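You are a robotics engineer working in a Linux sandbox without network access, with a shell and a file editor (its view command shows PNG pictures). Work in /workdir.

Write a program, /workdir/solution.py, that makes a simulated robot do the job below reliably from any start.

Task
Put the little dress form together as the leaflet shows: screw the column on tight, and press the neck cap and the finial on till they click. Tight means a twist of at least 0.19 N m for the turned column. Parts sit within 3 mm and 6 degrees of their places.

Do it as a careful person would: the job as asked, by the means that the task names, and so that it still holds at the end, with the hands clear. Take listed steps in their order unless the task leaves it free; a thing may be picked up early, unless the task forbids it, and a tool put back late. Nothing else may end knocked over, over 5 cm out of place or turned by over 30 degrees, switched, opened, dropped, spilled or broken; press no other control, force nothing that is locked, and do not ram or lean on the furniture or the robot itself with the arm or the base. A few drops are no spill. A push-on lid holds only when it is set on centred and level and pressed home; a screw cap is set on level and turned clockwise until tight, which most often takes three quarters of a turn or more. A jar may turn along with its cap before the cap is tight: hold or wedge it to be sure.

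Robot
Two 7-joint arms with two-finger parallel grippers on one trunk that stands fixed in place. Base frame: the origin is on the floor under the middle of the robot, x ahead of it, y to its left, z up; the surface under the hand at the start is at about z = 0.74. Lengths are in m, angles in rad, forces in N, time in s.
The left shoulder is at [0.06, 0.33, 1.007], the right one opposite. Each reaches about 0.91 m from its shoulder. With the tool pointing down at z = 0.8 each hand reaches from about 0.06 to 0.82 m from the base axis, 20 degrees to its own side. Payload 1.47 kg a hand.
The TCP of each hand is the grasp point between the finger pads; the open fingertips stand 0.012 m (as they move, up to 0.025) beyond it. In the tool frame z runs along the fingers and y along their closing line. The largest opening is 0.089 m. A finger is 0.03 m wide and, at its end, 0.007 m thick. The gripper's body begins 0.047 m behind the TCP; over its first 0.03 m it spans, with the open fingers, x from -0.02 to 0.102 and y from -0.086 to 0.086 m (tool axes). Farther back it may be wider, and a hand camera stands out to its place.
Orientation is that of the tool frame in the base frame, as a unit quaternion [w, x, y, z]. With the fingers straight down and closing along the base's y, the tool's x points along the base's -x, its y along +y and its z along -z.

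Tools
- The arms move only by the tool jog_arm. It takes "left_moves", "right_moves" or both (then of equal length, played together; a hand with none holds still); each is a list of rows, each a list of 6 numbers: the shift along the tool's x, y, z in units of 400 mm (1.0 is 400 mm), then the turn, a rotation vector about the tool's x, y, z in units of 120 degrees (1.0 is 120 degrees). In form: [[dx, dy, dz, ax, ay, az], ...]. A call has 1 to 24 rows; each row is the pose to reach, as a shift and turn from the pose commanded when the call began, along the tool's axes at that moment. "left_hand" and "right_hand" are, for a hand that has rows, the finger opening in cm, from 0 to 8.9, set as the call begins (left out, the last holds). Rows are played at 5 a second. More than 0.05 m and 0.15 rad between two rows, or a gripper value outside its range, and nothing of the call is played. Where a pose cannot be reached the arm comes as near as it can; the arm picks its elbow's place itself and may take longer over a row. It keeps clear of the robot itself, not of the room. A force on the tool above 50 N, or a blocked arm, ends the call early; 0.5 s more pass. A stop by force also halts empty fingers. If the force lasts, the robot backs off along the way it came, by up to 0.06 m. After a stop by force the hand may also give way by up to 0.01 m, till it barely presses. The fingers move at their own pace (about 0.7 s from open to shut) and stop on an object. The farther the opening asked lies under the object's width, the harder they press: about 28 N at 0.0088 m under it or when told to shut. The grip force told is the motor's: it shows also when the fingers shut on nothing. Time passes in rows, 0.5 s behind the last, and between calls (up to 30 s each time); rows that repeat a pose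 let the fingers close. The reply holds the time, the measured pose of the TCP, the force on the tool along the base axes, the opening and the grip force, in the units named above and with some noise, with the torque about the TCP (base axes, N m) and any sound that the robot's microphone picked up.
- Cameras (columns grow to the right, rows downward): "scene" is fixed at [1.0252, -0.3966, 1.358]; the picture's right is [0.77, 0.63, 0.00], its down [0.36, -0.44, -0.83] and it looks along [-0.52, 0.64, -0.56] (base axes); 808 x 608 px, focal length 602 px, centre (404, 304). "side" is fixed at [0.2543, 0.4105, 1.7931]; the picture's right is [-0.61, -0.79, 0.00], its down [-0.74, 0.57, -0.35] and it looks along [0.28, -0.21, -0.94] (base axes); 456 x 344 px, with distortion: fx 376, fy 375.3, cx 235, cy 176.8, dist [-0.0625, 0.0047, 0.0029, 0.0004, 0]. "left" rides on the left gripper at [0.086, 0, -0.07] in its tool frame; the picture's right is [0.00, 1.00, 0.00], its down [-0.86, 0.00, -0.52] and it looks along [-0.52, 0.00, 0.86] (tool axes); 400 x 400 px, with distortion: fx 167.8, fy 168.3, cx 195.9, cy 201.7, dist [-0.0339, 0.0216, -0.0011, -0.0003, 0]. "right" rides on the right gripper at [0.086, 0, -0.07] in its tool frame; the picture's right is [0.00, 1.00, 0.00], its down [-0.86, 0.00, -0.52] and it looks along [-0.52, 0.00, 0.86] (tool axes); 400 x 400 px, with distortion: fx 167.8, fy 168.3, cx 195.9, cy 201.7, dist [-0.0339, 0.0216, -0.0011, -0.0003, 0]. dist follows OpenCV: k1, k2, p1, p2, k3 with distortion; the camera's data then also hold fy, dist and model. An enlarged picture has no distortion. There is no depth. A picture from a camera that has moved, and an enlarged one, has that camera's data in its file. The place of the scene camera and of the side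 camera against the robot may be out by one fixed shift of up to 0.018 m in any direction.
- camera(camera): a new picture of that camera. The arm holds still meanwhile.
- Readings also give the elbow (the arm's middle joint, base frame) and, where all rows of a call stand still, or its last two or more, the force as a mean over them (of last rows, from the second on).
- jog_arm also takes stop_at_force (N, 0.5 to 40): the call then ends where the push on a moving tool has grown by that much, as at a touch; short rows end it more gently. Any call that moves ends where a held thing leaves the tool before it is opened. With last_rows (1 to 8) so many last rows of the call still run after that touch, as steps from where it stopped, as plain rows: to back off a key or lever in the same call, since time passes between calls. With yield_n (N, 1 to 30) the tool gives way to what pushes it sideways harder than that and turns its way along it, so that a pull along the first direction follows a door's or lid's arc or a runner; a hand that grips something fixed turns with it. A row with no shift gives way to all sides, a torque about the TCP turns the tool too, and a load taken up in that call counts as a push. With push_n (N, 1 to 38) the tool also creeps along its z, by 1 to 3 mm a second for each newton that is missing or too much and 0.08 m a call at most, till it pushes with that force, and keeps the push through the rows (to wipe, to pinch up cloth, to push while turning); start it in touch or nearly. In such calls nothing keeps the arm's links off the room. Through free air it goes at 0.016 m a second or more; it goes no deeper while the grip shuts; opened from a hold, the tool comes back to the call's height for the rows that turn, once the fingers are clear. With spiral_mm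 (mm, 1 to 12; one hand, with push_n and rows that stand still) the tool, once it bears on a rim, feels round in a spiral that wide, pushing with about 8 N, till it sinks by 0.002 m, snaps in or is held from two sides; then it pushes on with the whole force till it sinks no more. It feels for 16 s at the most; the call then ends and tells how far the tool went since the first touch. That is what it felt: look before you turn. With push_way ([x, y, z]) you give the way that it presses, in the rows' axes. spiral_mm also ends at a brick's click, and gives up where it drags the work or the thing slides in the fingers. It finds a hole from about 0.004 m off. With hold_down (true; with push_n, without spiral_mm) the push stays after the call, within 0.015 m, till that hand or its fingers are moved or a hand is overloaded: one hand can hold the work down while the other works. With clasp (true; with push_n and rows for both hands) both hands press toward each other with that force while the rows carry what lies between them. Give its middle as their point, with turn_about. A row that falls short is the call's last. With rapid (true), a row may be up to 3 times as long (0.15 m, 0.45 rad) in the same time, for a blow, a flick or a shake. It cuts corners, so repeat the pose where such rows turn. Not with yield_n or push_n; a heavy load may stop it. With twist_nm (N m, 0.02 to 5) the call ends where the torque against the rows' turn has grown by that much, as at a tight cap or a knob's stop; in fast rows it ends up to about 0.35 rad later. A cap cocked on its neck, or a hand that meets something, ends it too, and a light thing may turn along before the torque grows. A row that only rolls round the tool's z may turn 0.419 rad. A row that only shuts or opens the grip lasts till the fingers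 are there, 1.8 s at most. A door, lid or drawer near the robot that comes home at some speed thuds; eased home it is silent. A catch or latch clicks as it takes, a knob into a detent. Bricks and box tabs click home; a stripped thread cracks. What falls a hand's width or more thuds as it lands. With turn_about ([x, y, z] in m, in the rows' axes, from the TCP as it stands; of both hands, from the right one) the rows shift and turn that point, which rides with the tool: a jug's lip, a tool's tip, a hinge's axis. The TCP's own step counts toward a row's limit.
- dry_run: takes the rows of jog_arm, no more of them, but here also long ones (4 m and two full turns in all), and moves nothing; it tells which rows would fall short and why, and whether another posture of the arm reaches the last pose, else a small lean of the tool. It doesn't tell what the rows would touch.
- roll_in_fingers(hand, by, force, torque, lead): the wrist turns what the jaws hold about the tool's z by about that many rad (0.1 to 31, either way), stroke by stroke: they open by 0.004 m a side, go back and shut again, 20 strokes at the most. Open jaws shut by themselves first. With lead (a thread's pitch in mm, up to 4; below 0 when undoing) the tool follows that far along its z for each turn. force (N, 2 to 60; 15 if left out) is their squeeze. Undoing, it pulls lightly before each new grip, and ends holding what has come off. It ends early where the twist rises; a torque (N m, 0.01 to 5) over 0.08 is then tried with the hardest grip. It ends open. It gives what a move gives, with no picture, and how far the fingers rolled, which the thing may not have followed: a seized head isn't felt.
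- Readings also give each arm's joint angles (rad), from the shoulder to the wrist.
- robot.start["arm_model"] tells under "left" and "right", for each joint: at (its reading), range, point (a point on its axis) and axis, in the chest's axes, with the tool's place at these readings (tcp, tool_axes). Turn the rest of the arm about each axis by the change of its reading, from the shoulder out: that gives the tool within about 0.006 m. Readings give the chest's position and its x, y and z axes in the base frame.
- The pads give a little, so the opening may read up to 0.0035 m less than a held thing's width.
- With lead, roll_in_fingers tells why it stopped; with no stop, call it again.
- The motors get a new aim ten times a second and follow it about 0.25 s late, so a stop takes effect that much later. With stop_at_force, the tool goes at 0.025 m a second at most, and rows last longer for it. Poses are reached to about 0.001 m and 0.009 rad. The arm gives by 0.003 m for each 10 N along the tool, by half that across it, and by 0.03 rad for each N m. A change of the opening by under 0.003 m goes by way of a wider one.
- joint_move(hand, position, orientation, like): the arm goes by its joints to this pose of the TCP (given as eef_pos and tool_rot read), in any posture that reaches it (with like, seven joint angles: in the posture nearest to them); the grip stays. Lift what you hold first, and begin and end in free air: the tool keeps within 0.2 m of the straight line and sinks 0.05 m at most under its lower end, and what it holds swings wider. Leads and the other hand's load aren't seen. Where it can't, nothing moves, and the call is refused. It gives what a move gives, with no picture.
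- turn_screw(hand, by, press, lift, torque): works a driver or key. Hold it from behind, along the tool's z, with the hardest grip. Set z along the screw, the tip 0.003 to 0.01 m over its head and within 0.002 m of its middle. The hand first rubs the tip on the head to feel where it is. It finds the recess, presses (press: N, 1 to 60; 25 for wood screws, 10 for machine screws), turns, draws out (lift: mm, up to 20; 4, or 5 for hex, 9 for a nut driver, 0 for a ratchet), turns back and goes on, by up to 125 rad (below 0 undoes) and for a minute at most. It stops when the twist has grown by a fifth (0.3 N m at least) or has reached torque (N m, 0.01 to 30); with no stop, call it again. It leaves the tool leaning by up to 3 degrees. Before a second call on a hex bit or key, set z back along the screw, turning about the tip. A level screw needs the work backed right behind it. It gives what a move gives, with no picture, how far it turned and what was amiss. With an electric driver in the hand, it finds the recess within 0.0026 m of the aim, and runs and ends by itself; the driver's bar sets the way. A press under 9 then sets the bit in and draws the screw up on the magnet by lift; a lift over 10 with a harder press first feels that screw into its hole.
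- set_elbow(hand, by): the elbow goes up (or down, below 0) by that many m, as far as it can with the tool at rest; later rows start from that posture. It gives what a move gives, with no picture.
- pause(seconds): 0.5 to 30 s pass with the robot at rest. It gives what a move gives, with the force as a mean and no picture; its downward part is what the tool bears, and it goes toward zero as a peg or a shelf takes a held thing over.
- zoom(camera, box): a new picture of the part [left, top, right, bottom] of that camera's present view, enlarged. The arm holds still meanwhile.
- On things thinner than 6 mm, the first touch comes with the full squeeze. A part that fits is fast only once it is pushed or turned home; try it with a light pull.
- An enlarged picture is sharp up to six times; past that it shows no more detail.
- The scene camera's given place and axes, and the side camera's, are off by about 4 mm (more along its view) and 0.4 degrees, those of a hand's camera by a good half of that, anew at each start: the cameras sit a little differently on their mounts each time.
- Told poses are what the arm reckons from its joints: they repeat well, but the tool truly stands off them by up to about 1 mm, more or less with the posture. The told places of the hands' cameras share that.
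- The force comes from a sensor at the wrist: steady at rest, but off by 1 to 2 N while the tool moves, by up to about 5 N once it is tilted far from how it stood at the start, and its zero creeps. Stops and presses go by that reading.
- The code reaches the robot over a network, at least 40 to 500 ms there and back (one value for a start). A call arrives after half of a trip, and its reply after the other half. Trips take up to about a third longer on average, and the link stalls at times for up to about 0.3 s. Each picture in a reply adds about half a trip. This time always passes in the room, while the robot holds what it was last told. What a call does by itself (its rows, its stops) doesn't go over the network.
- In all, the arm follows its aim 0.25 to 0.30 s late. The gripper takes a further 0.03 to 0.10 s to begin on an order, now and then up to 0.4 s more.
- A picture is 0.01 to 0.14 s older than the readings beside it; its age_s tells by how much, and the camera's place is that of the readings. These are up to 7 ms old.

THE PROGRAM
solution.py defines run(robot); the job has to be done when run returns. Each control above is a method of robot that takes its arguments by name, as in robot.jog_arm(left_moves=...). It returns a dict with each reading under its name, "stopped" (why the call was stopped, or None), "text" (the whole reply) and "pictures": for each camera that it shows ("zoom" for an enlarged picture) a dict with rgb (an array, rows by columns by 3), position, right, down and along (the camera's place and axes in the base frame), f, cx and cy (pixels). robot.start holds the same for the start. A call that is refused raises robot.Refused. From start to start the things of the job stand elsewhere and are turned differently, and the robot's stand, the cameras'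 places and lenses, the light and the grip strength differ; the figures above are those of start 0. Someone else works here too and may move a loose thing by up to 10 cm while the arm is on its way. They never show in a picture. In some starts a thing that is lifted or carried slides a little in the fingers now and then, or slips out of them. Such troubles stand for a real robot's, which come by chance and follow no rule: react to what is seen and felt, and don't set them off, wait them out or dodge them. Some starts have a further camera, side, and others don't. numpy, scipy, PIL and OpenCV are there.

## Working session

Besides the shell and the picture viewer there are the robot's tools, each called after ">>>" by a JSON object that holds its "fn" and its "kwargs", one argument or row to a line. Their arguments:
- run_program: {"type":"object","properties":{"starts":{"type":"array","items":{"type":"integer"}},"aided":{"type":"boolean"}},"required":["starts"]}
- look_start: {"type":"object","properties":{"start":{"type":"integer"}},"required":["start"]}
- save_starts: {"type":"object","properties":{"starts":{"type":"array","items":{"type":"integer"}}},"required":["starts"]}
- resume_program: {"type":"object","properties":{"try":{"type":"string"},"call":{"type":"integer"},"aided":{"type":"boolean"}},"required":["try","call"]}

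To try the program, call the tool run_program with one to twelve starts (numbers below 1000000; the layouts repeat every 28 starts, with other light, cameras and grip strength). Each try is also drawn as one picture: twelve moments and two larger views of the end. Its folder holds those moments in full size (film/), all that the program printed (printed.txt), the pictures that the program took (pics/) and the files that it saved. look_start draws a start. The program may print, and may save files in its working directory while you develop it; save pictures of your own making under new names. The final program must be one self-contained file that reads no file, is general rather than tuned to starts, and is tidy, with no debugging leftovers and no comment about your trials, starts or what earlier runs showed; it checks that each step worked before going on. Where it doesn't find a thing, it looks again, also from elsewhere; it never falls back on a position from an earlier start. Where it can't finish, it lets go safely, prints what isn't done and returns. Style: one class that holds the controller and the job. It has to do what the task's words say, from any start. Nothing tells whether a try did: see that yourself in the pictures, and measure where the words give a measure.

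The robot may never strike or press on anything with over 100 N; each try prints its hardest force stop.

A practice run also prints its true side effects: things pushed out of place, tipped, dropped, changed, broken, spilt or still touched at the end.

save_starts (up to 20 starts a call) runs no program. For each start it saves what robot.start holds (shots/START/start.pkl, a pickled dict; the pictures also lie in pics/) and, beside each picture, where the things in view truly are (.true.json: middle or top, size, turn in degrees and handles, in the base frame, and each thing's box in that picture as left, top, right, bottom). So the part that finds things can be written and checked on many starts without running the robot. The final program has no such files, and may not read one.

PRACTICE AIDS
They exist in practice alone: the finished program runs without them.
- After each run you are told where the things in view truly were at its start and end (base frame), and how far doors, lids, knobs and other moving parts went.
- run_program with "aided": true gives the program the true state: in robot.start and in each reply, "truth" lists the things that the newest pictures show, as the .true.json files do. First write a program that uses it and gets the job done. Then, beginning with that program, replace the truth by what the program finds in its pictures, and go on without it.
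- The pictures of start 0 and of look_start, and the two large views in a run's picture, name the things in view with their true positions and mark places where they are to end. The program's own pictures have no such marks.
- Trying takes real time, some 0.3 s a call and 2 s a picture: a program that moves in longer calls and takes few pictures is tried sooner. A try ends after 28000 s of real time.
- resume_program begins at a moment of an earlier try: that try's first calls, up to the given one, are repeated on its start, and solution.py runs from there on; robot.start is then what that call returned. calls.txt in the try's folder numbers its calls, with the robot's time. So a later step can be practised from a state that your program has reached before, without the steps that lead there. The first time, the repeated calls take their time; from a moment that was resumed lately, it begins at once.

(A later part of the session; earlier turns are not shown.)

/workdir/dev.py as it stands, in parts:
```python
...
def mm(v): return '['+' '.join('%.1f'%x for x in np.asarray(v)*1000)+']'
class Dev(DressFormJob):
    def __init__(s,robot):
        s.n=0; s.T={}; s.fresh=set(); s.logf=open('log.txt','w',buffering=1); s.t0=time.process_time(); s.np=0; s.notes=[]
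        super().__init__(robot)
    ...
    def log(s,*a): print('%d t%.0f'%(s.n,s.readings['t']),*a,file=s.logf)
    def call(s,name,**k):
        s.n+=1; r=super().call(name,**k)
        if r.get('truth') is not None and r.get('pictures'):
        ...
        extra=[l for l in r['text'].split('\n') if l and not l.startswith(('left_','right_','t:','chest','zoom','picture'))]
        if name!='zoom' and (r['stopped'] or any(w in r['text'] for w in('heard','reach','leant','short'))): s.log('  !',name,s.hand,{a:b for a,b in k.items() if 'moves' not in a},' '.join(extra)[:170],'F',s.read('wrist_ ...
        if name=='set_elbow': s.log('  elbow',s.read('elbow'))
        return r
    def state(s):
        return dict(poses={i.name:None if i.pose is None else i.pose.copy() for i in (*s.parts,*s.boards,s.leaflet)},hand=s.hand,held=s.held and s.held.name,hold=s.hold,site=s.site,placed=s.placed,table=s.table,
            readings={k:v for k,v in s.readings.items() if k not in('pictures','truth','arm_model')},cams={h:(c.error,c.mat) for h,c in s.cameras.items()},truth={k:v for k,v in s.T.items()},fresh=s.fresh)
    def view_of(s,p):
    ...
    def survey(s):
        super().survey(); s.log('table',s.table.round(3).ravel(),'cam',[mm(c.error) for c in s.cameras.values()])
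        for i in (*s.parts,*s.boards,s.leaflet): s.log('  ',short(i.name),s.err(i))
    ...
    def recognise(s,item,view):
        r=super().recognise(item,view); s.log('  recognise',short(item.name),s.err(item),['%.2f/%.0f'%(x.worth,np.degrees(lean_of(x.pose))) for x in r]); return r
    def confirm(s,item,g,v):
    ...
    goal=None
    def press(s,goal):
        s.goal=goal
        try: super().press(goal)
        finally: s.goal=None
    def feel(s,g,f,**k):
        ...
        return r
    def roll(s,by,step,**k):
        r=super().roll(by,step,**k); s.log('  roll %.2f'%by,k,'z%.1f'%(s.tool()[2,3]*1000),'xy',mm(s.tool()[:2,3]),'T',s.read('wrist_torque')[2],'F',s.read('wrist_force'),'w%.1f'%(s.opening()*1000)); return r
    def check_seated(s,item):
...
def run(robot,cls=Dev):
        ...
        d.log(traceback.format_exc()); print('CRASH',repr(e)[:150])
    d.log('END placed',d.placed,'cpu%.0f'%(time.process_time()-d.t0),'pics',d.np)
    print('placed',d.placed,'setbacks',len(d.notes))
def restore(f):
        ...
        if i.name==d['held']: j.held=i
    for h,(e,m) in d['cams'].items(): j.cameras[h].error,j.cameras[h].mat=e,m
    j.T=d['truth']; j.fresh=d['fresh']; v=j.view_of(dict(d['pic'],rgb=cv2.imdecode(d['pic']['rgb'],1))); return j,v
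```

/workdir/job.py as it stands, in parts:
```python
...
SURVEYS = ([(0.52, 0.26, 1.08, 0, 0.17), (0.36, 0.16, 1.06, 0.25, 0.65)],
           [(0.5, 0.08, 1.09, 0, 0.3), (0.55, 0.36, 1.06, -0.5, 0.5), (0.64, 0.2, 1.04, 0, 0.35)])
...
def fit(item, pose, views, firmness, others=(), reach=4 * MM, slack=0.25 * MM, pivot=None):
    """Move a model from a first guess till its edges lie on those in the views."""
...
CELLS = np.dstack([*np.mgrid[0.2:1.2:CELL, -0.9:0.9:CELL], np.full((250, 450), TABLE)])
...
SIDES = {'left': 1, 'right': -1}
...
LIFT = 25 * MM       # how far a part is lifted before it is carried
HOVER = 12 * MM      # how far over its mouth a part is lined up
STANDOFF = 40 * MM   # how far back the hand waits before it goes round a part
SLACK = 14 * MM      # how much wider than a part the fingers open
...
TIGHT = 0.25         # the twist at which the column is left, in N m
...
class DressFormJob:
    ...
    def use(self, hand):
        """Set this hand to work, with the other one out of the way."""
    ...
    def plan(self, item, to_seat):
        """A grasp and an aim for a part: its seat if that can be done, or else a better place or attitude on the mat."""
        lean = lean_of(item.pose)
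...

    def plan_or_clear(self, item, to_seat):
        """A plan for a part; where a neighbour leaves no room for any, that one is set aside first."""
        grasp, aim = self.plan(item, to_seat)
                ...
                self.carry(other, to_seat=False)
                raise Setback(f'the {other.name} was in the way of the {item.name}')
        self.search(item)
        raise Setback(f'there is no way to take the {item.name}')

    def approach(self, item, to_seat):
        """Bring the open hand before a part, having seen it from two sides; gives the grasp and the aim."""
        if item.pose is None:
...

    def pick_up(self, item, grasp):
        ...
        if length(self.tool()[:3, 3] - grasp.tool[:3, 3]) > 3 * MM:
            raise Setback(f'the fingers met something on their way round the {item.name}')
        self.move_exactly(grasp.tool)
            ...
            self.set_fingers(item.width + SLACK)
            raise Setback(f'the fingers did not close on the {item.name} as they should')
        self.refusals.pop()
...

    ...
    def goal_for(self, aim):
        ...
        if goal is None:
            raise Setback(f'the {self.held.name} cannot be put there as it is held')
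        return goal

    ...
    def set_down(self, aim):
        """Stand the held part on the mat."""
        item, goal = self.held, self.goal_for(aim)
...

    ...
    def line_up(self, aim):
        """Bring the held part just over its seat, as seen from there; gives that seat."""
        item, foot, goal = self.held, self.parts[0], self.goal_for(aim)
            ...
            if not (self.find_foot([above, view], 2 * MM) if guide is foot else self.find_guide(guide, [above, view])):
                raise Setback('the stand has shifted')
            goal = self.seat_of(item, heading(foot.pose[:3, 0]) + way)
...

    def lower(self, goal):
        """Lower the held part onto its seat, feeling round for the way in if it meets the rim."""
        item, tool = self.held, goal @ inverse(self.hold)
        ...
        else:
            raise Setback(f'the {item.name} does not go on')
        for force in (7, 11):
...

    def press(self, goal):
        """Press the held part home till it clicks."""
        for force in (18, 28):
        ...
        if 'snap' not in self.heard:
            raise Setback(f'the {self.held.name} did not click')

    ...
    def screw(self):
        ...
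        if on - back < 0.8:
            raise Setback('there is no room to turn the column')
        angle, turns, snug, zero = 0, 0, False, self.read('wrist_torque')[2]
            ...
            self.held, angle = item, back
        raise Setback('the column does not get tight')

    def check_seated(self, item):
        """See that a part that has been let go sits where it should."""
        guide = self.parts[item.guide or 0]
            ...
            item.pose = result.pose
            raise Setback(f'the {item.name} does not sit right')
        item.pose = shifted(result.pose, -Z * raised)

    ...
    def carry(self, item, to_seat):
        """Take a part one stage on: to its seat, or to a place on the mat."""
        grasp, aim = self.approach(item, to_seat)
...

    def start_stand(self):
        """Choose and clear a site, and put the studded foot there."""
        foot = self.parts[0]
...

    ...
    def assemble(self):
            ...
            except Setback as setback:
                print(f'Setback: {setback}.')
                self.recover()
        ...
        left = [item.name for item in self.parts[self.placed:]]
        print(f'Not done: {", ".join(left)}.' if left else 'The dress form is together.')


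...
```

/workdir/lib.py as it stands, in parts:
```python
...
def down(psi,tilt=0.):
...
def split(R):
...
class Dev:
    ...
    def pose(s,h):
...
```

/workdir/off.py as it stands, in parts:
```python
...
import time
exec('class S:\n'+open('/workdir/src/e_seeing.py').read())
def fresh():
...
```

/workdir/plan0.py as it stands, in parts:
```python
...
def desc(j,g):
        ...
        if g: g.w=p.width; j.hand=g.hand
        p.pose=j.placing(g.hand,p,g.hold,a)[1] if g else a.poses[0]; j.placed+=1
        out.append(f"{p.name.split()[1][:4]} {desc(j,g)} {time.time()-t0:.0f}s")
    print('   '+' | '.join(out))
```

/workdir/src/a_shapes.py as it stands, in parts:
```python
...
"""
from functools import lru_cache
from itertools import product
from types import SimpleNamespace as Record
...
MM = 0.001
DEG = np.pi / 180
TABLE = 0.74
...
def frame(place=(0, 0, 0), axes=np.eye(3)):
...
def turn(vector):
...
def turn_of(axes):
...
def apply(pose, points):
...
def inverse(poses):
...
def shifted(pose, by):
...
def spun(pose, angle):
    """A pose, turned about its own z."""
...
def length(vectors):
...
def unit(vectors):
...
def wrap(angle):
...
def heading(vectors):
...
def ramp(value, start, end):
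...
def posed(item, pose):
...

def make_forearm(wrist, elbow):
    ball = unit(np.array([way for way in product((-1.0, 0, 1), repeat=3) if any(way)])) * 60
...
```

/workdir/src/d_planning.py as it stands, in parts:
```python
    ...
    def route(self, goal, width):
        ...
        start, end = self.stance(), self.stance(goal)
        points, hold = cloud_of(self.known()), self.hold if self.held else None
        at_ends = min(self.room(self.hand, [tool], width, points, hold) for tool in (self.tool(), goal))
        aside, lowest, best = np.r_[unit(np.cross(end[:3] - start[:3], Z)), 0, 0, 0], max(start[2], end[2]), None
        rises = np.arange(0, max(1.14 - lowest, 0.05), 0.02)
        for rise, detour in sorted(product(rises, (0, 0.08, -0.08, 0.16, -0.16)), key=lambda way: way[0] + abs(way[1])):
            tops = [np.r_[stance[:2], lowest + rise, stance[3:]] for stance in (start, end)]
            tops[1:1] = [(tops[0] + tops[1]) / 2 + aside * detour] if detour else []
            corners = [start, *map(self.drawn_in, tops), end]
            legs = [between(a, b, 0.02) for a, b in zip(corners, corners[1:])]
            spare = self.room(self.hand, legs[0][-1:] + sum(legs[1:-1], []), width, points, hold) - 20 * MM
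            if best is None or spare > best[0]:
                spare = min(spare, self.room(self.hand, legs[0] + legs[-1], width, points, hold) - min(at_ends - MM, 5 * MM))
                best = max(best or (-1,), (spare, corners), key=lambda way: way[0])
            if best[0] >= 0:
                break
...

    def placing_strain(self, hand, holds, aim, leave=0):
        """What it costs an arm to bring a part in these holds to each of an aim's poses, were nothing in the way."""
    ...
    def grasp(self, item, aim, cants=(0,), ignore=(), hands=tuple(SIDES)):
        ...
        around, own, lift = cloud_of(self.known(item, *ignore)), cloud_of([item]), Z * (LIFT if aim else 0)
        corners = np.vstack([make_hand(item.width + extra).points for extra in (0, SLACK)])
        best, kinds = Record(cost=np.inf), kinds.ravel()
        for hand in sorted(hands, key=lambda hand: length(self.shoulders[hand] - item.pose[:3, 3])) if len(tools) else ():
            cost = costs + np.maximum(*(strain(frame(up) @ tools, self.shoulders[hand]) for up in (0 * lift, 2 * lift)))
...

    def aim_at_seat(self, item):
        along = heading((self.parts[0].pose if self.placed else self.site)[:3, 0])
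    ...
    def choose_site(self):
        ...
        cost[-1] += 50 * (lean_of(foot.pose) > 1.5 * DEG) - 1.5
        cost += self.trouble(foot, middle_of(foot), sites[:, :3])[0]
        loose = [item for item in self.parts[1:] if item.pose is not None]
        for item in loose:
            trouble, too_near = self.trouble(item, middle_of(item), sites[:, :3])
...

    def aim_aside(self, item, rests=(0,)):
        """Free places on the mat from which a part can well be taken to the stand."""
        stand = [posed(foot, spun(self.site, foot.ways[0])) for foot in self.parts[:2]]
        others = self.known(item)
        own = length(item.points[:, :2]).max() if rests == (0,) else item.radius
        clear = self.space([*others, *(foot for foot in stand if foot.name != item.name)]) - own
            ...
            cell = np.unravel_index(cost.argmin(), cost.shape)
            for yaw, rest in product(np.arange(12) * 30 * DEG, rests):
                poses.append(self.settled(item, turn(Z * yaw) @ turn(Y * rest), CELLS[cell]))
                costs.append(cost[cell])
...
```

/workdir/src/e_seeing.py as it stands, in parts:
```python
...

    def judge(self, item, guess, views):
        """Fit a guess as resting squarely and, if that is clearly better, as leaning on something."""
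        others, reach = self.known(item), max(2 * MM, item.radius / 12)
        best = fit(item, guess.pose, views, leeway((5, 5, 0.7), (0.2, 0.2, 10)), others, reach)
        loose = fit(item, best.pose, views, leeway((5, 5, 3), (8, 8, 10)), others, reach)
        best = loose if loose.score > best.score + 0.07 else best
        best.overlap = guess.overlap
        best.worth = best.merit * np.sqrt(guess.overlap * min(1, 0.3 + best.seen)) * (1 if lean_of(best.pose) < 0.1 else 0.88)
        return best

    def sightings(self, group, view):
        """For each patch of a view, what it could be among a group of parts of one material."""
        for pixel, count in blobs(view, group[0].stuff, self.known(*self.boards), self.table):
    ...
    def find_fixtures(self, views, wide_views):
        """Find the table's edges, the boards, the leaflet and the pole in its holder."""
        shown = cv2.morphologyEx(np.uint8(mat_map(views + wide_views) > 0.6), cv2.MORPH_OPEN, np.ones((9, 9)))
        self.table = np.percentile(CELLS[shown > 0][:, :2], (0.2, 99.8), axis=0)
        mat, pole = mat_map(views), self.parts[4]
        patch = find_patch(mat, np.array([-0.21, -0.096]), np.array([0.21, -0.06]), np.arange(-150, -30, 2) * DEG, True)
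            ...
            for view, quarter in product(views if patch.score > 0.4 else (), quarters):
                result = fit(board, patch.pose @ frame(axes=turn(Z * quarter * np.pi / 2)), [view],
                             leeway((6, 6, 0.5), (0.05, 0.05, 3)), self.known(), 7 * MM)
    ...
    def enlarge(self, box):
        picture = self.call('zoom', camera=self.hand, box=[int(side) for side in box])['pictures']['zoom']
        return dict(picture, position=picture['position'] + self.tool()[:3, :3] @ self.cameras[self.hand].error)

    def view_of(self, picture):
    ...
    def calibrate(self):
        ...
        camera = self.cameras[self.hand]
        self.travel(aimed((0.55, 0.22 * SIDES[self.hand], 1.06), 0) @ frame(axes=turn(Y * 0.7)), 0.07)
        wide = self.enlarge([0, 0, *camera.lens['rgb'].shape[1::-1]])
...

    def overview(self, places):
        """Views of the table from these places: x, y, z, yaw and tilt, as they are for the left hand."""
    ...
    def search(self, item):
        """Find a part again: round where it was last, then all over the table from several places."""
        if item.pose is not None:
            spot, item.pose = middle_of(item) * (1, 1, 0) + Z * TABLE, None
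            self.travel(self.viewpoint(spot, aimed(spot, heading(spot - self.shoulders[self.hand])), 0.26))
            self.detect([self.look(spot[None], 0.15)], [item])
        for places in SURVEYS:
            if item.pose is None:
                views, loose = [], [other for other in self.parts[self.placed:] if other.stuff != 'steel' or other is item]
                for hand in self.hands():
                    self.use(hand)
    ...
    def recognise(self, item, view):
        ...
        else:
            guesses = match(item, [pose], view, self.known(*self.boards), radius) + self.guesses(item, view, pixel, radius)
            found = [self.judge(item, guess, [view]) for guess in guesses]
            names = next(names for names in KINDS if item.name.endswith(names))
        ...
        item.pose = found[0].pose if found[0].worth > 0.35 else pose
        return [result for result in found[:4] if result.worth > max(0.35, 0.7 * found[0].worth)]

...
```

```bash
cd /workdir && python - <<'E'
def sub(f,a,b):
    s=open(f).read(); assert s.count(a)==1,(f,a,s.count(a)); open(f,'w').write(s.replace(a,b))
def between(f,a,b,new):
    s=open(f).read(); i=s.index(a); j=s.index(b,i) if b else len(s); open(f,'w').write(s[:i]+new+s[j:])
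A='src/a_shapes.py'; D='src/d_planning.py'; E='src/e_seeing.py'
sub(A,'from functools import lru_cache\n','from collections import Counter\nfrom contextlib import contextmanager, suppress\nfrom functools import lru_cache\n')
sub(A,'''def make_forearm(''','''def make_whirl():
    """The space that the gripper, without its camera, takes as it rolls round the column."""
    return thing('hand', [lathe('white', (52, -290), (70, -150), (72, -36), (36, 25))])


def make_forearm(''')
sub(D,'''        corners = np.vstack([make_hand(item.width + extra).points for extra in (0, SLACK)])
''','''        corners = np.vstack([make_hand(item.width + extra).points for extra in (0, SLACK)])
        corners = corners[ConvexHull(corners).vertices]
''')
between(D,'''        points, hold = cloud_of(self.known()), self.hold if self.held else None
        marks''','    def placing_strain','''        points, hold = cloud_of(self.known()), self.hold if self.held else None
        marks, best = point + 6 * MM * np.array([X, -X, Y, -Y]) + Z * 2 * MM, (np.inf, None)
        for cost, tool in sorted(options, key=lambda option: option[0]):
            if cost >= best[0]:
                break
            load = [posed(self.held, tool @ hold)] if self.held else []
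            cost += hidden((tool @ mount)[:3, 3], marks, self.known() + load).sum()
            if cost < best[0] and self.room(self.hand, [tool], self.opening(), points, hold) > 18 * MM:
                best = cost, tool
        if best[1] is None:
            raise Setback(f'the {self.hand} hand has nowhere to look from')
        return best[1]

''')
sub(D,'''        cost += self.trouble(foot, middle_of(foot), sites[:, :3])[0]
''','''        cost += self.trouble(foot, middle_of(foot), sites[:, :3])[0]
        cost += 4 * sum(ramp(length((sites[:, :3] - shoulder)[:, :2]), 0.74, 0.82) for shoulder in self.shoulders.values())
''')
sub(D,'''    def aim_aside(self, item, rests=(0,)):
        """Free places on the mat from which a part can well be taken to the stand."""''','''    def aim_aside(self, item, attitudes=None):
        """Free places on the mat, upright or in these attitudes, from which a part can well be taken to the stand."""''')
sub(D,"own = length(item.points[:, :2]).max() if rests == (0,) else item.radius","own = item.radius if attitudes else length(item.points[:, :2]).max()")
sub(D,'''            for yaw, rest in product(np.arange(12) * 30 * DEG, rests):
                poses.append(self.settled(item, turn(Z * yaw) @ turn(Y * rest), CELLS[cell]))''','''            for yaw, axes in product(np.arange(12) * 30 * DEG, attitudes or [np.eye(3)]):
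                poses.append(self.settled(item, turn(Z * yaw) @ axes, CELLS[cell]))''')
sub(D,'''    def aim_at_seat(self, item):''','''    def sits(self, item):
        """Whether the next part is on the stand, at its place or waiting there to be fastened."""
        if item.guide is None or item is not self.parts[self.placed]:
            return False
        yaw = heading(item.pose[:3, 0])
        off = (item.pose - self.seat_of(item, yaw))[:3, 3]
        askew = 0 if item.ways is None else abs(wrap(yaw - heading(self.parts[0].pose[:3, 0]) - item.ways)).min()
        return length(off[:2]) < 3 * MM and -4 * MM < off[2] < (6 if item.joint else 2.6) * MM and \\
            max(askew, lean_of(item.pose)) < 4 * DEG

    def aim_at_seat(self, item):''')

between(E,'    def judge(','    def sightings','''    def judge(self, item, guess, views):
        """Fit a guess as resting squarely and, if that is clearly better, as leaning on something."""
        others, reach = self.known(item), max(2 * MM, item.radius / 12)
        best = square = fit(item, guess.pose, views, leeway((5, 5, 0.7), (0.2, 0.2, 10)), others, reach)
        if square.score < (0.55 if item.stuff == 'steel' else 0.8):
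            loose = fit(item, square.pose, views, leeway((5, 5, 3), (8, 8, 10)), others, reach)
            best = loose if loose.score > square.score + 0.1 else square
        best.guess = Record(pose=square.pose, overlap=guess.overlap)
        best.worth = best.merit * np.sqrt(guess.overlap * min(1, 0.3 + best.seen)) * (1 if lean_of(best.pose) < 0.1 else 0.88)
        return best

''')
sub(E,'''        shown = cv2.morphologyEx(np.uint8(mat_map(views + wide_views) > 0.6), cv2.MORPH_OPEN, np.ones((9, 9)))
        self.table = np.percentile(CELLS[shown > 0][:, :2], (0.2, 99.8), axis=0)
''','''        self.table = extent_of(views + wide_views)
''')
sub(E,"patch.pose @ frame(axes=turn(Z * quarter * np.pi / 2))","spun(patch.pose, quarter * np.pi / 2)")
sub(E,'''        return dict(picture, position=picture['position'] + self.tool()[:3, :3] @ self.cameras[self.hand].error)
''','''        right, down, along, position = (self.tool() @ self.cameras[self.hand].mount)[:3].T
        return dict(picture, position=position, right=right, down=down, along=along)
''')
between(E,'''        self.travel(aimed((0.55, 0.22''','    def overview','''        self.travel(aimed((0.55, 0.22 * SIDES[self.hand], 1.06), 0) @ frame(axes=turn(Y * 0.7)), 0.089)
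        wide = self.enlarge([0, 0, *camera.lens['rgb'].shape[1::-1]])
        camera.mat = mat_tint(wide['rgb'])
        tool, fingers = self.tool(), make_fingers(self.opening())
        view, seen = self.look(apply(tool, [(0.008, 0, 0.012)]), 0.065), tool
        for reach in (9, 2.5, 1):
            seen = fit(fingers, seen, [view], leeway(3, 0.01), reach=reach * MM).pose
        camera.mount = shifted(camera.mount, fingers.centre - apply(inverse(tool) @ seen, fingers.centre))
        return self.view_of(wide)

''')
between(E,'''        if item.pose is not None:
            spot, item.pose''','        for places in SURVEYS:','''        if item.pose is not None:
            self.lose(item)
        if self.lost_at is not None:
            spot, self.lost_at = np.r_[self.lost_at[:2], TABLE + 0.02], None
            with suppress(Setback):
                self.travel(self.viewpoint(spot, aimed(spot, heading(spot - self.shoulders[self.hand])), 0.26))
                self.detect([self.look(spot[None], 0.17)], [item])
''')
sub(E,'''            guesses = match(item, [pose], view, self.known(*self.boards), radius) + self.guesses(item, view, pixel, radius)
''','''            on_stand = self.placed and length((pose - self.site)[:2, 3]) < 0.02
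            guesses = [Record(pose=pose, overlap=1)] if on_stand else match(item, [pose], view, self.known(*self.boards), radius)
            guesses += self.guesses(item, view, pixel, radius)
''')
sub(E,"        return [result for result in found[:4] if","        return [result.guess for result in found[:4] if")
E
cat > src/f_job.py <<'E'

    # ------------------------------------------------------------ picking up

    def plan(self, item, to_seat):
        """A grasp and an aim for a part: its seat if that can be done, or else a better place or attitude on the mat."""
        lean = lean_of(item.pose)
        lean = min(lean, np.pi - lean) if item.either_end else lean
        aims = [self.aim_at_seat(item)] if to_seat and not (item.stuff == 'linen' and lean > 20 * DEG) else []
        aims += [self.aim_aside(item)]
        if lean > 120 * DEG and item.ways is None:
            aims += [self.aim_aside(item, [turn(Y * way * np.pi / 2) for way in (-1, 1)])]
        for cants, aim in product(((0,), np.array([-28, -14, 14, 28]) * DEG), aims):
            grasp = self.grasp(item, aim, cants)
            if grasp:
                return grasp, aim
        return None, None

    def plan_or_clear(self, item, to_seat):
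        """A plan for a part; where a neighbour leaves no room for any, that one is set aside first."""
        grasp, aim = self.plan(item, to_seat)
        if grasp:
            return grasp, aim
        loose = [other for other in self.parts[self.placed:] if other is not item and other.pose is not None]
        for other in sorted(loose, key=lambda other: length(middle_of(other) - middle_of(item)))[:3] if to_seat else ():
            if other.stuff != 'steel' and self.grasp(item, self.aim_aside(item), ignore=[other]):
                self.carry(other, to_seat=False)
                raise Setback(f'the {other.name} was in the way of the {item.name}')
        self.search(item)
        raise Setback(f'there is no way to take the {item.name}')

    def approach(self, item, to_seat):
        """Bring the open hand before a part, having seen it from two sides; gives the grasp and the aim."""
        if item.pose is None:
            self.search(item)
        grasp, aim = self.plan_or_clear(item, to_seat)
        self.use(grasp.hand)
        corners = apply(item.pose, item.points)
        top = np.r_[middle_of(item)[:2], corners[:, 2].max()]
        self.travel(self.viewpoint(top, grasp.tool, 0.13), item.width + SLACK)
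        view = self.look(corners, 35 * MM)
        guesses = self.recognise(item, view)
        if not guesses:
            self.lose(item)
            raise Setback(f'the {item.name} is not where it was seen')
        self.touch_up(view, but=item)
        grasp, aim = self.plan_or_clear(item, to_seat)
        if grasp.hand != self.hand:
            return None, None
        self.travel(backed(grasp.tool, STANDOFF))
        before = item.pose
        if not self.confirm(item, guesses, [view, self.look(apply(item.pose, item.points), 8 * MM)]):
            return None, None
        grasp.tool = item.pose @ inverse(before) @ grasp.tool
        return grasp, aim

    def close_on(self, item, tool):
        """Go round a part from the stand-off and shut the fingers on it."""
        self.refusals.append((self.hand, tool))
        self.move_exactly(backed(tool, STANDOFF - 5 * MM))
        for force, step in ((5, 5 * MM), (7, 2.5 * MM)):
            if length((self.tool() - tool)[:3, 3]) > 3 * MM:
                self.feel(tool, force, step)
        if length((self.tool() - tool)[:3, 3]) > 3 * MM:
            raise Setback(f'the fingers met something on their way round the {item.name}')
        self.move_exactly(tool)
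        self.set_fingers(0)
        if not -4.5 * MM < self.opening() - item.width < 3 * MM:
            self.set_fingers(item.width + SLACK)
            raise Setback(f'the fingers did not close on the {item.name} as they should')
        self.refusals.pop()

    def take(self, item, grasp):
        self.close_on(item, grasp.tool)
        miss = inverse(self.tool()) @ grasp.tool
        self.held, self.hold = item, frame(miss[:3, 3] * (1, 0, 1), turn(turn_of(miss) * Y)) @ grasp.hold
        item.pose = self.tool() @ self.hold

    def lift(self):
        """Lift the held part, right off the stand if it is there, and see how it sits in the fingers."""
        item = self.held
        on_stand = self.placed and length((item.pose - self.site)[:2, 3]) < 8 * MM
        rise = max(LIFT, TABLE + item.mouth + HOVER - item.pose[2, 3] if on_stand else 0)
        self.move(shifted(self.tool(), Z * rise), step=0.01)
        self.measure_hold(self.look(apply(item.pose, item.points), 10 * MM))

    # ------------------------------------------------------------ putting down

    def goal_for(self, aim):
        goal = self.placing(self.hand, self.held, self.hold, aim, leave=1)[1]
        if goal is None:
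            raise Setback(f'the {self.held.name} cannot be put there as it is held')
        return goal

    def above(self, goal):
        return self.held.pose[2, 3] - goal[2, 3]

    def let_go(self, item):
        self.held = None
        self.set_fingers(item.width + SLACK)
        self.move(backed(self.tool(), STANDOFF), step=0.015)

    def set_down(self, aim):
        """Stand the held part on the mat."""
        item, goal = self.held, self.goal_for(aim)
        self.travel(shifted(goal, Z * HOVER) @ inverse(self.hold))
        with suppress(Setback):
            self.measure_hold(self.look(apply(item.pose, item.points), 10 * MM))
        if np.isfinite(strain(goal @ inverse(self.hold), self.shoulders[self.hand], leave=1)):
            self.move_exactly(shifted(goal, Z * 8 * MM) @ inverse(self.hold))
        self.feel(shifted(self.tool(), -Z * (self.above(goal) + 8 * MM)), 3, step=1.5 * MM)
        item.pose = shifted(goal, (item.pose - goal)[:3, 3] * (1, 1, 0))
        self.let_go(item)

    def find_stand(self, guide, like):
        """Look down on the stand, and for it round about if it has been moved; gives the view."""
        foot = self.parts[0]
        for spin in (0, 0.6, -0.6):
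            top = apply(guide.pose, Z * guide.high[2])
            self.travel(self.viewpoint(top, spun(like, spin), 0.13))
            view = self.look(np.vstack([apply(foot.pose, foot.points), top]), 10 * MM)
            there = self.placed > 6 or self.find_foot([view])
            if there and (guide is foot or self.find_guide(guide, [view])):
                return view
            middle = foot.pose[:3, 3] + Z * (top[2] - TABLE) / 2
            self.travel(self.viewpoint(middle + 0.08 * unit((self.shoulders[self.hand] - middle) * (1, 1, 0)), like, 0.25))
            self.find_feet_again(self.look(middle[None], 0.2), 0.11)
        raise Setback('the stand is not as it was left')

    def line_up(self):
        """Bring the held part just over its seat, as seen from there; gives that seat."""
        item, foot = self.held, self.parts[0]
        guide, rise = self.parts[item.guide], Z * (item.mouth - item.seat + HOVER)
        above = self.find_stand(guide, self.goal_for(self.aim_at_seat(item)) @ inverse(self.hold))
        goal = self.goal_for(self.aim_at_seat(item))
        way = heading(goal[:3, 0]) - heading(foot.pose[:3, 0])
        self.travel(shifted(goal, rise) @ inverse(self.hold))
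        for _ in range(3):
            marks = [apply(item.pose, item.points), apply(guide.pose, guide.points[guide.points[:, 2] > guide.high[2] - 0.042])]
            view = self.look(np.vstack(marks), 8 * MM)
            self.measure_hold(view)
            view.hand[-1].pose = item.pose
            if not (self.find_foot([above, view], 2 * MM) if guide is foot else self.find_guide(guide, [above, view])):
                raise Setback('the stand has shifted')
            goal = self.seat_of(item, heading(foot.pose[:3, 0]) + way)
            if length(item.pose[:3, 3] - goal[:3, 3] - rise) < 4 * MM and lean_of(item.pose) < 3 * DEG:
                break
            self.move(shifted(goal, rise) @ inverse(self.hold), step=0.01)
        return goal

    def lower(self, goal):
        """Lower the held part onto its seat, feeling round for the way in if it meets the rim."""
        item, tool = self.held, goal @ inverse(self.hold)
        depth, aside = item.mouth - item.seat, unit(tool[:3, 1] * (1, 1, 0))
        for x, y in ((0, 0), (1.8, 0), (-1.8, 0), (0, 1.8), (0, -1.8), (3.2, 1.8), (-3.2, -1.8), (-3.2, 1.8), (3.2, -1.8)):
            offset = (x * np.cross(Z, aside) + y * aside) * MM
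            self.move_exactly(shifted(tool, offset + Z * (depth + 4 * MM)))
            bottom = shifted(tool, offset - Z * 8 * MM)
            self.feel(bottom, 4)
            if self.above(goal) < depth - 3.2 * MM:
                break
            self.move(shifted(self.tool(), Z * (depth + 4 * MM - self.above(goal))))
        else:
            raise Setback(f'the {item.name} does not go on')
        for force in (7, 11):
            if self.above(goal) > (5.5 * MM if item.joint else 1.5 * MM):
                self.feel(bottom, force, step=1.5 * MM)

    def put_on(self):
        """Take the held part to the stand and lower it there, with a fresh look if it does not go on."""
        item = self.held
        for chances in (2, 1, 0):
            goal = None
            try:
                goal, self.heard = self.line_up(), ''
                return self.lower(goal)
            except Setback:
                if item.pose is None and goal is not None:
                    item.pose = goal   # it may have dropped into its place
                if not (self.held and chances):
                    raise

    def check_seated(self, item):
        """See that a part that has been let go sits where it should."""
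        guide = self.parts[item.guide or 0]
        view = self.look(np.vstack([apply(other.pose, other.points) for other in (item, guide)]), 10 * MM)
        if item is not guide:
            self.find_guide(guide, [view])
            item.pose = self.seat_of(item, heading(item.pose[:3, 0]))
        spread = (3, 3, 0.5) if item is guide else (0.7, 0.7, 3)
        result = fit(item, item.pose, [view], leeway(spread, (0.3, 0.3, 3)), self.known(), 3 * MM)
        raised, item.pose = (result.pose - item.pose)[2, 3], result.pose
        if result.score < 0.35 or not (item is guide or self.sits(item)):
            raise Setback(f'the {item.name} does not sit right')
        item.pose = shifted(item.pose, -Z * raised)

    # ------------------------------------------------------------ fastening

    def press(self):
        """Press the held part home till it clicks."""
        for force in (18, 28):
            if 'snap' not in self.heard:
                self.feel(shifted(self.tool(), -Z * (3 + 0.45 * force) * MM), force, step=MM)
        self.move(shifted(self.tool(), Z * 0.25 * MM * max(self.read('wrist_force')[2] - 2, 0)))
        if 'snap' not in self.heard:
            raise Setback(f'the {self.held.name} did not click')

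    def arm(self, shape=None):
        """The arm at work, as things to keep clear of."""
        forearm = make_forearm(wrist_of(self.tool(), self.shoulders[self.hand]), self.read('elbow'))
        return [skinned(posed(shape or make_hand(self.opening()), self.tool())), skinned(forearm)]

    @contextmanager
    def other_hand_at_work(self, shape=None):
        held, self.held, self.other_arm, self.hand = self.held, None, self.arm(shape), self.other_hand()
        try:
            yield
        finally:
            self.held, self.other_arm, self.hand = held, self.arm(), self.other_hand()

    def free_sector(self, beside):
        """The widest range through which the hand may roll, reckoned from where it is."""
        tool, points = self.tool(), cloud_of(self.known(*self.parts[:self.placed]) + beside)
        angles = self.stance()[5] - heading(tool[:3, 3] - self.shoulders[self.hand]) + np.arange(-24, 25) * 0.1
        free = [self.room(self.hand, [spun(tool, angle)], self.held.width + SLACK, points) > 12 * MM for angle in angles]
        changes = np.flatnonzero(np.diff(np.r_[0, free, 0])).reshape(-1, 2)
        first, end = max(changes, key=np.ptp, default=(0, 1))
        return angles[first], angles[end - 1]

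    def foot_to_hold(self):
        """The foot, and the grasp on it, by which the other hand can best hold the stand."""
        with self.other_hand_at_work(make_whirl()):
            feet = self.parts[:2]
            grasps = [(foot, self.grasp(foot, None, hands=[self.hand])) for foot in feet]
        self.other_arm = []
        return min((pair for pair in grasps if pair[1]), key=lambda pair: pair[1].cost, default=(None, None))

    def turn_tight(self, sweep, push):
        """Turn the held column stroke by stroke, pressing as told once it is snug, till the twist is enough."""
        item, start, run, snug, best = self.held, self.tool(), 0, 0, 0
        while run < 45:
            zero, end = self.read('wrist_torque')[2], self.stance()[5] - sweep
            while (left := self.stance()[5] - end) > 0.04:
                if not snug:
                    snug = 6 * bool(self.roll(min(left, 3.4), 0.15, push_n=6, twist_nm=0.08))
                    continue
                self.roll(0.06, 0.03, **push)
                twist = abs(self.read('wrist_torque')[2] - zero)
                best, snug = max(best, twist), snug + 1 if twist > 0.08 else snug - 1
                if best > (TIGHT if snug < 30 else 0.21):
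                    return self.roll(-0.02)
                if snug > 90:
                    raise Setback('the fingers slip on the column before it is tight')
            run, self.held = run + sweep, None
            self.set_fingers(item.width + 10 * MM)
            self.move(shifted(self.tool(), (start - self.tool())[:3, 3] - Z * min(run * 0.16 * MM, 4 * MM)))
            self.roll(self.stance()[5] - end - sweep)
            self.set_fingers(0)
            self.held = item
        raise Setback('the column does not get tight')

    def screw(self):
        """Screw the held column on while the other hand holds a foot or, failing that, while pressing the stand down."""
        foot, grasp = self.foot_to_hold()
        beside = [skinned(posed(make_hand(foot.width + SLACK), backed(grasp.tool, by))) for by in (0, STANDOFF)] if grasp else []
        back, on = self.free_sector(beside)
        if on - back < 0.8:
            grasp, (back, on) = None, self.free_sector([])
        if on - back < 0.5:
            raise Setback('there is no room to turn the column')
        self.roll(back, 0.25)
        if grasp:
            with self.other_hand_at_work():
                self.travel(backed(grasp.tool, STANDOFF), foot.width + SLACK)
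                self.close_on(foot, grasp.tool)
        self.turn_tight(on - back, {} if grasp else {'push_n': 24})
        if grasp:
            with self.other_hand_at_work(), suppress(Setback):
                self.let_go(foot)
                self.travel(self.rest_of(self.hand))
            self.other_arm = []

    def finish(self):
        """Fasten the part that has been lowered onto the stand, if its joint asks for that, and let it go."""
        item, seat = self.held, self.seat_of(self.held, heading(self.held.pose[:3, 0]))
        try:
            if item.joint == 'snap':
                self.press()
            elif item.joint == 'thread':
                self.screw()
        finally:
            self.held, item.pose = None, seat
        self.let_go(item)
        if not item.joint:
            self.check_seated(item)

    # ------------------------------------------------------------ the whole

    def carry(self, item, to_seat):
        """Take a part one stage on: to its seat, or to a place on the mat."""
        grasp, aim = self.approach(item, to_seat)
        if not grasp:
            return
        if self.sits(item):
            if item.joint:
                self.heard = ''
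                self.take(item, grasp)
                self.finish()
        else:
            self.take(item, grasp)
            self.lift()
            if not aim.seat:
                return self.set_down(aim)
            if item.guide is None:
                self.set_down(aim)
                self.check_seated(item)
            else:
                self.put_on()
                self.finish()
        self.placed += 1

    def start_stand(self):
        """Choose and clear a site, and put the studded foot there."""
        foot = self.parts[0]
        if foot.pose is None:
            self.search(foot)
        in_the_way = self.choose_site()
        if in_the_way:
            self.carry(in_the_way[0], to_seat=False)
        elif length((self.site - foot.pose)[:2, 3]) > MM or lean_of(foot.pose) > 1.5 * DEG:
            self.carry(foot, to_seat=True)
        else:
            self.placed = 1

    def draw_back(self):
        self.held = None
        self.set_fingers(self.opening() + 10 * MM)
        self.feel(backed(self.tool(), STANDOFF), 12, step=5 * MM)

    def recover(self):
        """After a setback: put down what is held, open the hands and draw them back."""
        if self.held:
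            for attitudes in (None, [self.held.pose[:3, :3]]):
                with suppress(Setback):
                    if self.held:
                        self.set_down(self.aim_aside(self.held, attitudes))
        with suppress(Setback):
            if self.held:
                self.feel(shifted(self.tool(), Z * (TABLE - apply(self.held.pose, self.held.points)[:, 2].min())), 3)
        with suppress(Setback):
            self.draw_back()
            if self.other_arm:
                self.use(self.other_hand())
                self.other_arm = []
                self.draw_back()
            self.call('pause', seconds=1)

    def get_ready(self):
        for hand in SIDES:
            self.hand = hand
            self.sweep(self.line(frame(self.rest_of(hand)[:3, 3], self.tool()[:3, :3]), 0.04))
        for hand in SIDES:
            self.hand = hand
            self.travel(self.rest_of(hand))

    def advance(self):
        if all(item.pose is None for item in self.parts):
            self.get_ready()
            self.survey()
        elif self.placed:
            self.carry(self.parts[self.placed], to_seat=True)
        else:
            self.start_stand()

    def assemble(self):
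        tries = Counter()
        while self.placed < len(self.parts) and tries[self.placed] < 12:
            tries[self.placed] += 1
            try:
                self.advance()
            except Setback as setback:
                print(f'Setback: {setback}.')
                self.recover()
        with suppress(Setback):
            self.travel(self.rest_of(self.hand))
        left = [item.name for item in self.parts[self.placed:]]
        print(f'Not done: {", ".join(left)}.' if left else 'The dress form is together.')


def run(robot):
    DressFormJob(robot).assemble()
E
cat >> src/e_seeing.py <<'E'

    def find_feet_again(self, view, radius):
        """Move the stand to where a wide view shows its feet."""
        foot = self.parts[0]
        poses = [spun(foot.pose, angle) for angle in np.arange(-40, 41, 5) * DEG]
        found = match(self.cross if self.placed > 1 else foot, poses, view, self.known(*self.boards, *self.parts[:self.placed]), radius)
        if found[0].overlap > 0.3:
            self.move_stand(found[0].pose)
E
python - <<'E'
def sub(f,a,b):
    s=open(f).read(); assert s.count(a)==1,(f,a,s.count(a)); open(f,'w').write(s.replace(a,b))
f='/workdir/dev.py'
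sub(f,"cams={h:(c.error,c.mat) for h,c in s.cameras.items()}","cams={h:(c.mount,c.mat) for h,c in s.cameras.items()},other=[(t.name,t.pose) for t in s.other_arm]")
sub(f,"[mm(c.error) for c in s.cameras.values()]","[mm(c.mount[:3,3]) for c in s.cameras.values()]")
sub(f,"j.cameras[h].error,j.cameras[h].mat=e,m","j.cameras[h].mount,j.cameras[h].mat=e,m")
sub(f,"['%.2f/%.0f'%(x.worth,np.degrees(lean_of(x.pose))) for x in r]","['%.2f/%.0f'%(x.overlap,np.degrees(lean_of(x.pose))) for x in r]")
sub(f,'''    def press(s,goal):
        s.goal=goal
        try: super().press(goal)''','''    def foot_to_hold(s):
        t=time.process_time(); f,g=super().foot_to_hold()
        s.log('  holder',*((f.name,'c%.1f'%g.cost,'tilt%.0f'%np.degrees(np.arccos(min(1,-g.tool[2,2]))),'camz%.2f'%g.tool[2,0],'tip',mm(apply(inverse(g.hold),Z*finger_reach(f.width)))) if g else ['NONE']),'cpu%.0f'%(time.process_time()-t)); return f,g
    def free_sector(s,b):
        r=super().free_sector(b); s.log('  sector',np.round(r,1)); return r
    def press(s):
        s.goal=s.seat_of(s.held,0)
        try: super().press()''')
sub(f,"def roll(s,by,step,**k):","def roll(s,by,step=0.4,**k):")
sub(f,"        if name=='set_elbow': s.log('  elbow',s.read('elbow'))\n","        if name=='set_elbow': s.log('  elbow',s.hand,e0.round(2),s.read('elbow').round(2),'ideal',elbow_of(wrist_of(s.tool(),s.shoulders[s.hand]),s.shoulders[s.hand]).round(2))\n        s.wall=min(s.wall,s.table[1,1]-s.read('elbow','left')[1])\n")
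sub(f,"s.n+=1; r=super().call(name,**k)","s.n+=1; e0=s.read('elbow'); r=super().call(name,**k)")
sub(f,"s.n=0; s.T={};","s.n=0; s.wall=1; s.T={};")
sub(f,"if name!='zoom' and (r['stopped'] or any(w in r['text'] for w in('heard','reach','leant','short'))):","extra=[l for l in extra if 'joints allow' not in l and 'by as much as was asked' not in l]\n        if name not in('zoom','set_elbow') and extra and (r['stopped'] or any(w in r['text'] for w in('heard','reach','leant','short'))):")
sub(f,"'pics',d.np)","'pics',d.np,'wall%.2f'%d.wall)")
sub(f,"print('placed',d.placed,'setbacks',len(d.notes))","print('placed',d.placed,'setbacks',d.notes)")
E
python build.py; printf "import sys; sys.path.insert(0,'/workdir')\nfrom dev import run\n" > solution.py; export OMP_NUM_THREADS=1 OPENBLAS_NUM_THREADS=1
cat >> plan0.py <<'E'
E
python - <<'E'
s=open('/workdir/plan0.py').read()
s=s.replace("        p.pose=j.placing(g.hand,p,g.hold,a)[1] if g else a.poses[0]; j.placed+=1\n","""        p.pose=j.placing(g.hand,p,g.hold,a)[1] if g else a.poses[0]
        if p.joint=='thread' and g:
            t=p.pose@inverse(g.hold); R=j.readings; R[g.hand+'_eef_pos']=t[:3,3]; R[g.hand+'_tool_rot']=np.roll(Rotation.from_matrix(t[:3,:3]).as_quat(),1); R[g.hand+'_elbow']=elbow_of(wrist_of(t,j.shoulders[g.hand]),j.shoulders[g.hand]); R[g.hand+'_joint angles']=[0]*7; R[g.hand+'_grip_width']=p.width
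            j.held,j.hold=p,g.hold; f,h=j.foot_to_hold()
            if h: h.w=f.width; out.append('HOLD '+desc(j,h)+' cz%.1f'%h.tool[2,0]+' sector %.1f'%np.ptp(j.free_sector([skinned(posed(make_hand(f.width + SLACK), backed(h.tool, by))) for by in (0, STANDOFF)])))
            else: out.append('HOLD NONE')
            j.held=None
        j.placed+=1
""").replace("        out.append(f\"{p.name.split()[1][:4]} {desc(j,g)} {time.time()-t0:.0f}s\")","        out.append(f\"{p.name.split()[1][:4]} {'c%.1f'%g.cost if g else 'NONE'} {time.time()-t0:.0f}s\")")
open('/workdir/plan0.py','w').write(s)
E
(python plan0.py 0 1 2 3 4 5 6 > tmp/p1.txt 2>&1 &  python plan0.py 7 8 9 10 11 12 13 > tmp/p2.txt 2>&1; wait); cat tmp/p1.txt tmp/p2.txt | cut -c1-330
```

```text
0 near 0.35 site [0.64  0.124] 60  aside [] 0.5s
   foot c1.4 2s | foot c1.1 2s | rose c4.6 1s | HOLD NONE | colu c0.5 1s | pole c0.5 1s | slee c0.7 1s | tors c1.4 0s | cap c2.4 0s | fini c1.3 0s
1 near 0.35 site [ 0.472 -0.1  ] 0  aside [] 0.4s
   foot c1.1 3s | foot c1.1 3s | rose c3.0 1s | HOLD r c4.1 t60 r-35 tip-56,17 cz0.9 sector 2.1 | colu c0.5 1s | pole c0.5 1s | slee c0.7 1s | tors c1.5 1s | cap c1.3 0s | fini c1.3 0s
2 near 0.41 site [ 0.528 -0.028] 15  aside [] 0.3s
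   foot c1.5 3s | foot c1.2 2s | rose c3.2 1s | HOLD r c4.1 t60 r-21 tip56,17 cz0.9 sector 2.1 | colu c0.9 2s | pole c0.5 2s | slee c1.7 1s | tors c1.4 1s | cap c1.1 0s | fini c1.3 0s
3 near 0.35 site [ 0.48  -0.028] 15  aside [] 0.3s
   foot c1.2 2s | foot c1.4 2s | rose c3.5 1s | HOLD r c4.1 t60 r-24 tip-56,17 cz0.9 sector 2.3 | colu c0.5 2s | pole c0.5 1s | slee c0.7 1s | tors c1.2 0s | cap c1.6 0s | fini c1.0 0s
4 near 0.41 site [0.504 0.02 ] 45  aside [] 0.3s
   foot c1.3 3s | foot c1.2 3s | rose c5.2 2s | HOLD r c4.1 t60 r8 tip56,17 cz0.9 sector 2.0 | colu c0.5 1s | pole c0.5 1s | slee c0.7 1s | tors c1.1 0s | cap c1.1 0s | fini c1.0 0s
5 near 0.41 site [0.576 0.02 ] 15  aside ['linen torso'] 0.3s
   [aside torso r c3.4 t8 r-6 tip1,137 -> [ 0.66 -0.37]] | foot c2.3 2s | foot c1.3 2s | rose c3.0 1s | HOLD r c4.1 t60 r-22 tip56,17 cz0.9 sector 2.0 | colu c0.5 1s | pole c0.5 1s | slee c0.7 1s | tors c1.3 0s | cap c1.3 0s | fini c1.2 0s
6 near 0.46 site [ 0.584 -0.052] 45  aside ['cross foot'] 0.2s
   [aside foot l c2.9 t0 r-134 tip-30,6 -> [0.6 0.4]] | foot c1.4 2s | foot c1.2 0s | rose c3.0 1s | HOLD r c5.4 t60 r-80 tip-49,14 cz0.9 sector 2.1 | colu c0.6 1s | pole c0.5 1s | slee c1.6 2s | tors c1.0 1s | cap c1.5 0s | fini c1.0 0s
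7 near 0.41 site [0.504 0.044] 45  aside ['linen torso'] 0.3s
   [aside torso r c2.6 t0 r9 tip0,136 -> [ 0.53 -0.37]] | foot c1.6 2s | foot c1.3 3s | rose c3.3 1s | HOLD r c4.1 t60 r6 tip-56,17 cz0.9 sector 2.2 | colu c0.8 2s | pole c0.5 1s | slee c0.7 1s | tors c1.1 0s | cap c1.4 2s | fini c1.0 0s
8 near 0.41 site [ 0.562 -0.095] 137 keep aside [] 0.3s
   foot c1.0 3s | foot c1.3 2s | rose c3.2 1s | [aside column l c2.0 t15 r3 tip-3,20 -> [0.56 0.  ]] | HOLD r c4.2 t60 r-76 tip56,17 cz0.9 sector 2.4 | colu c0.5 2s | pole c0.5 1s | slee c0.9 0s | tors c4.9 1s | cap c1.7 0s | fini c1.0 0s
9 near 0.35 site [ 0.448 -0.116] 45  aside [] 0.3s
   foot c1.2 2s | foot c1.1 2s | rose c3.0 1s | HOLD r c4.1 t60 r19 tip-56,17 cz0.9 sector 2.0 | colu c0.8 1s | pole c0.5 1s | slee c1.1 1s | tors c1.5 0s | cap c1.4 0s | fini c1.0 0s
10 near 0.35 site [ 0.552 -0.084] 75  aside [] 0.3s
   foot c1.1 2s | foot c2.0 3s | rose c3.0 1s | [aside column l c4.9 t30 r-26 tip-2,30 -> [0.44 0.01]] | HOLD r c4.1 t60 r-47 tip56,17 cz0.9 sector 2.4 | colu c0.5 2s | pole c0.5 1s | slee c1.1 0s | tors c1.1 0s | cap c1.1 0s | fini c1.0 0s
11 near 0.35 site [0.464 0.06 ] 15  aside [] 0.3s
   foot c1.1 2s | foot c1.1 2s | rose c3.0 0s | HOLD r c4.1 t60 r-33 tip56,17 cz0.9 sector 2.5 | colu c0.5 1s | pole c0.5 1s | slee c0.7 0s | tors c1.1 0s | cap c1.1 0s | fini c1.0 0s
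12 near 0.46 site [ 0.584 -0.052] 15  aside [] 0.3s
   foot c1.1 4s | foot c2.7 3s | rose c3.3 1s | HOLD l c4.1 t60 r-44 tip56,17 cz0.9 sector 1.6 | colu c0.8 1s | pole c0.7 1s | slee c0.7 1s | tors c1.1 0s | cap c1.9 0s | fini c1.6 0s
13 near 0.41 site [0.504 0.028] 45  aside [] 0.2s
   foot c1.1 2s | foot c1.2 2s | rose c3.2 1s | HOLD r c4.1 t60 r7 tip-56,17 cz0.9 sector 2.1 | colu c0.5 1s | pole c0.5 1s | slee c0.7 0s | tors c1.2 0s | cap c1.6 0s | fini c1.0 0s
```

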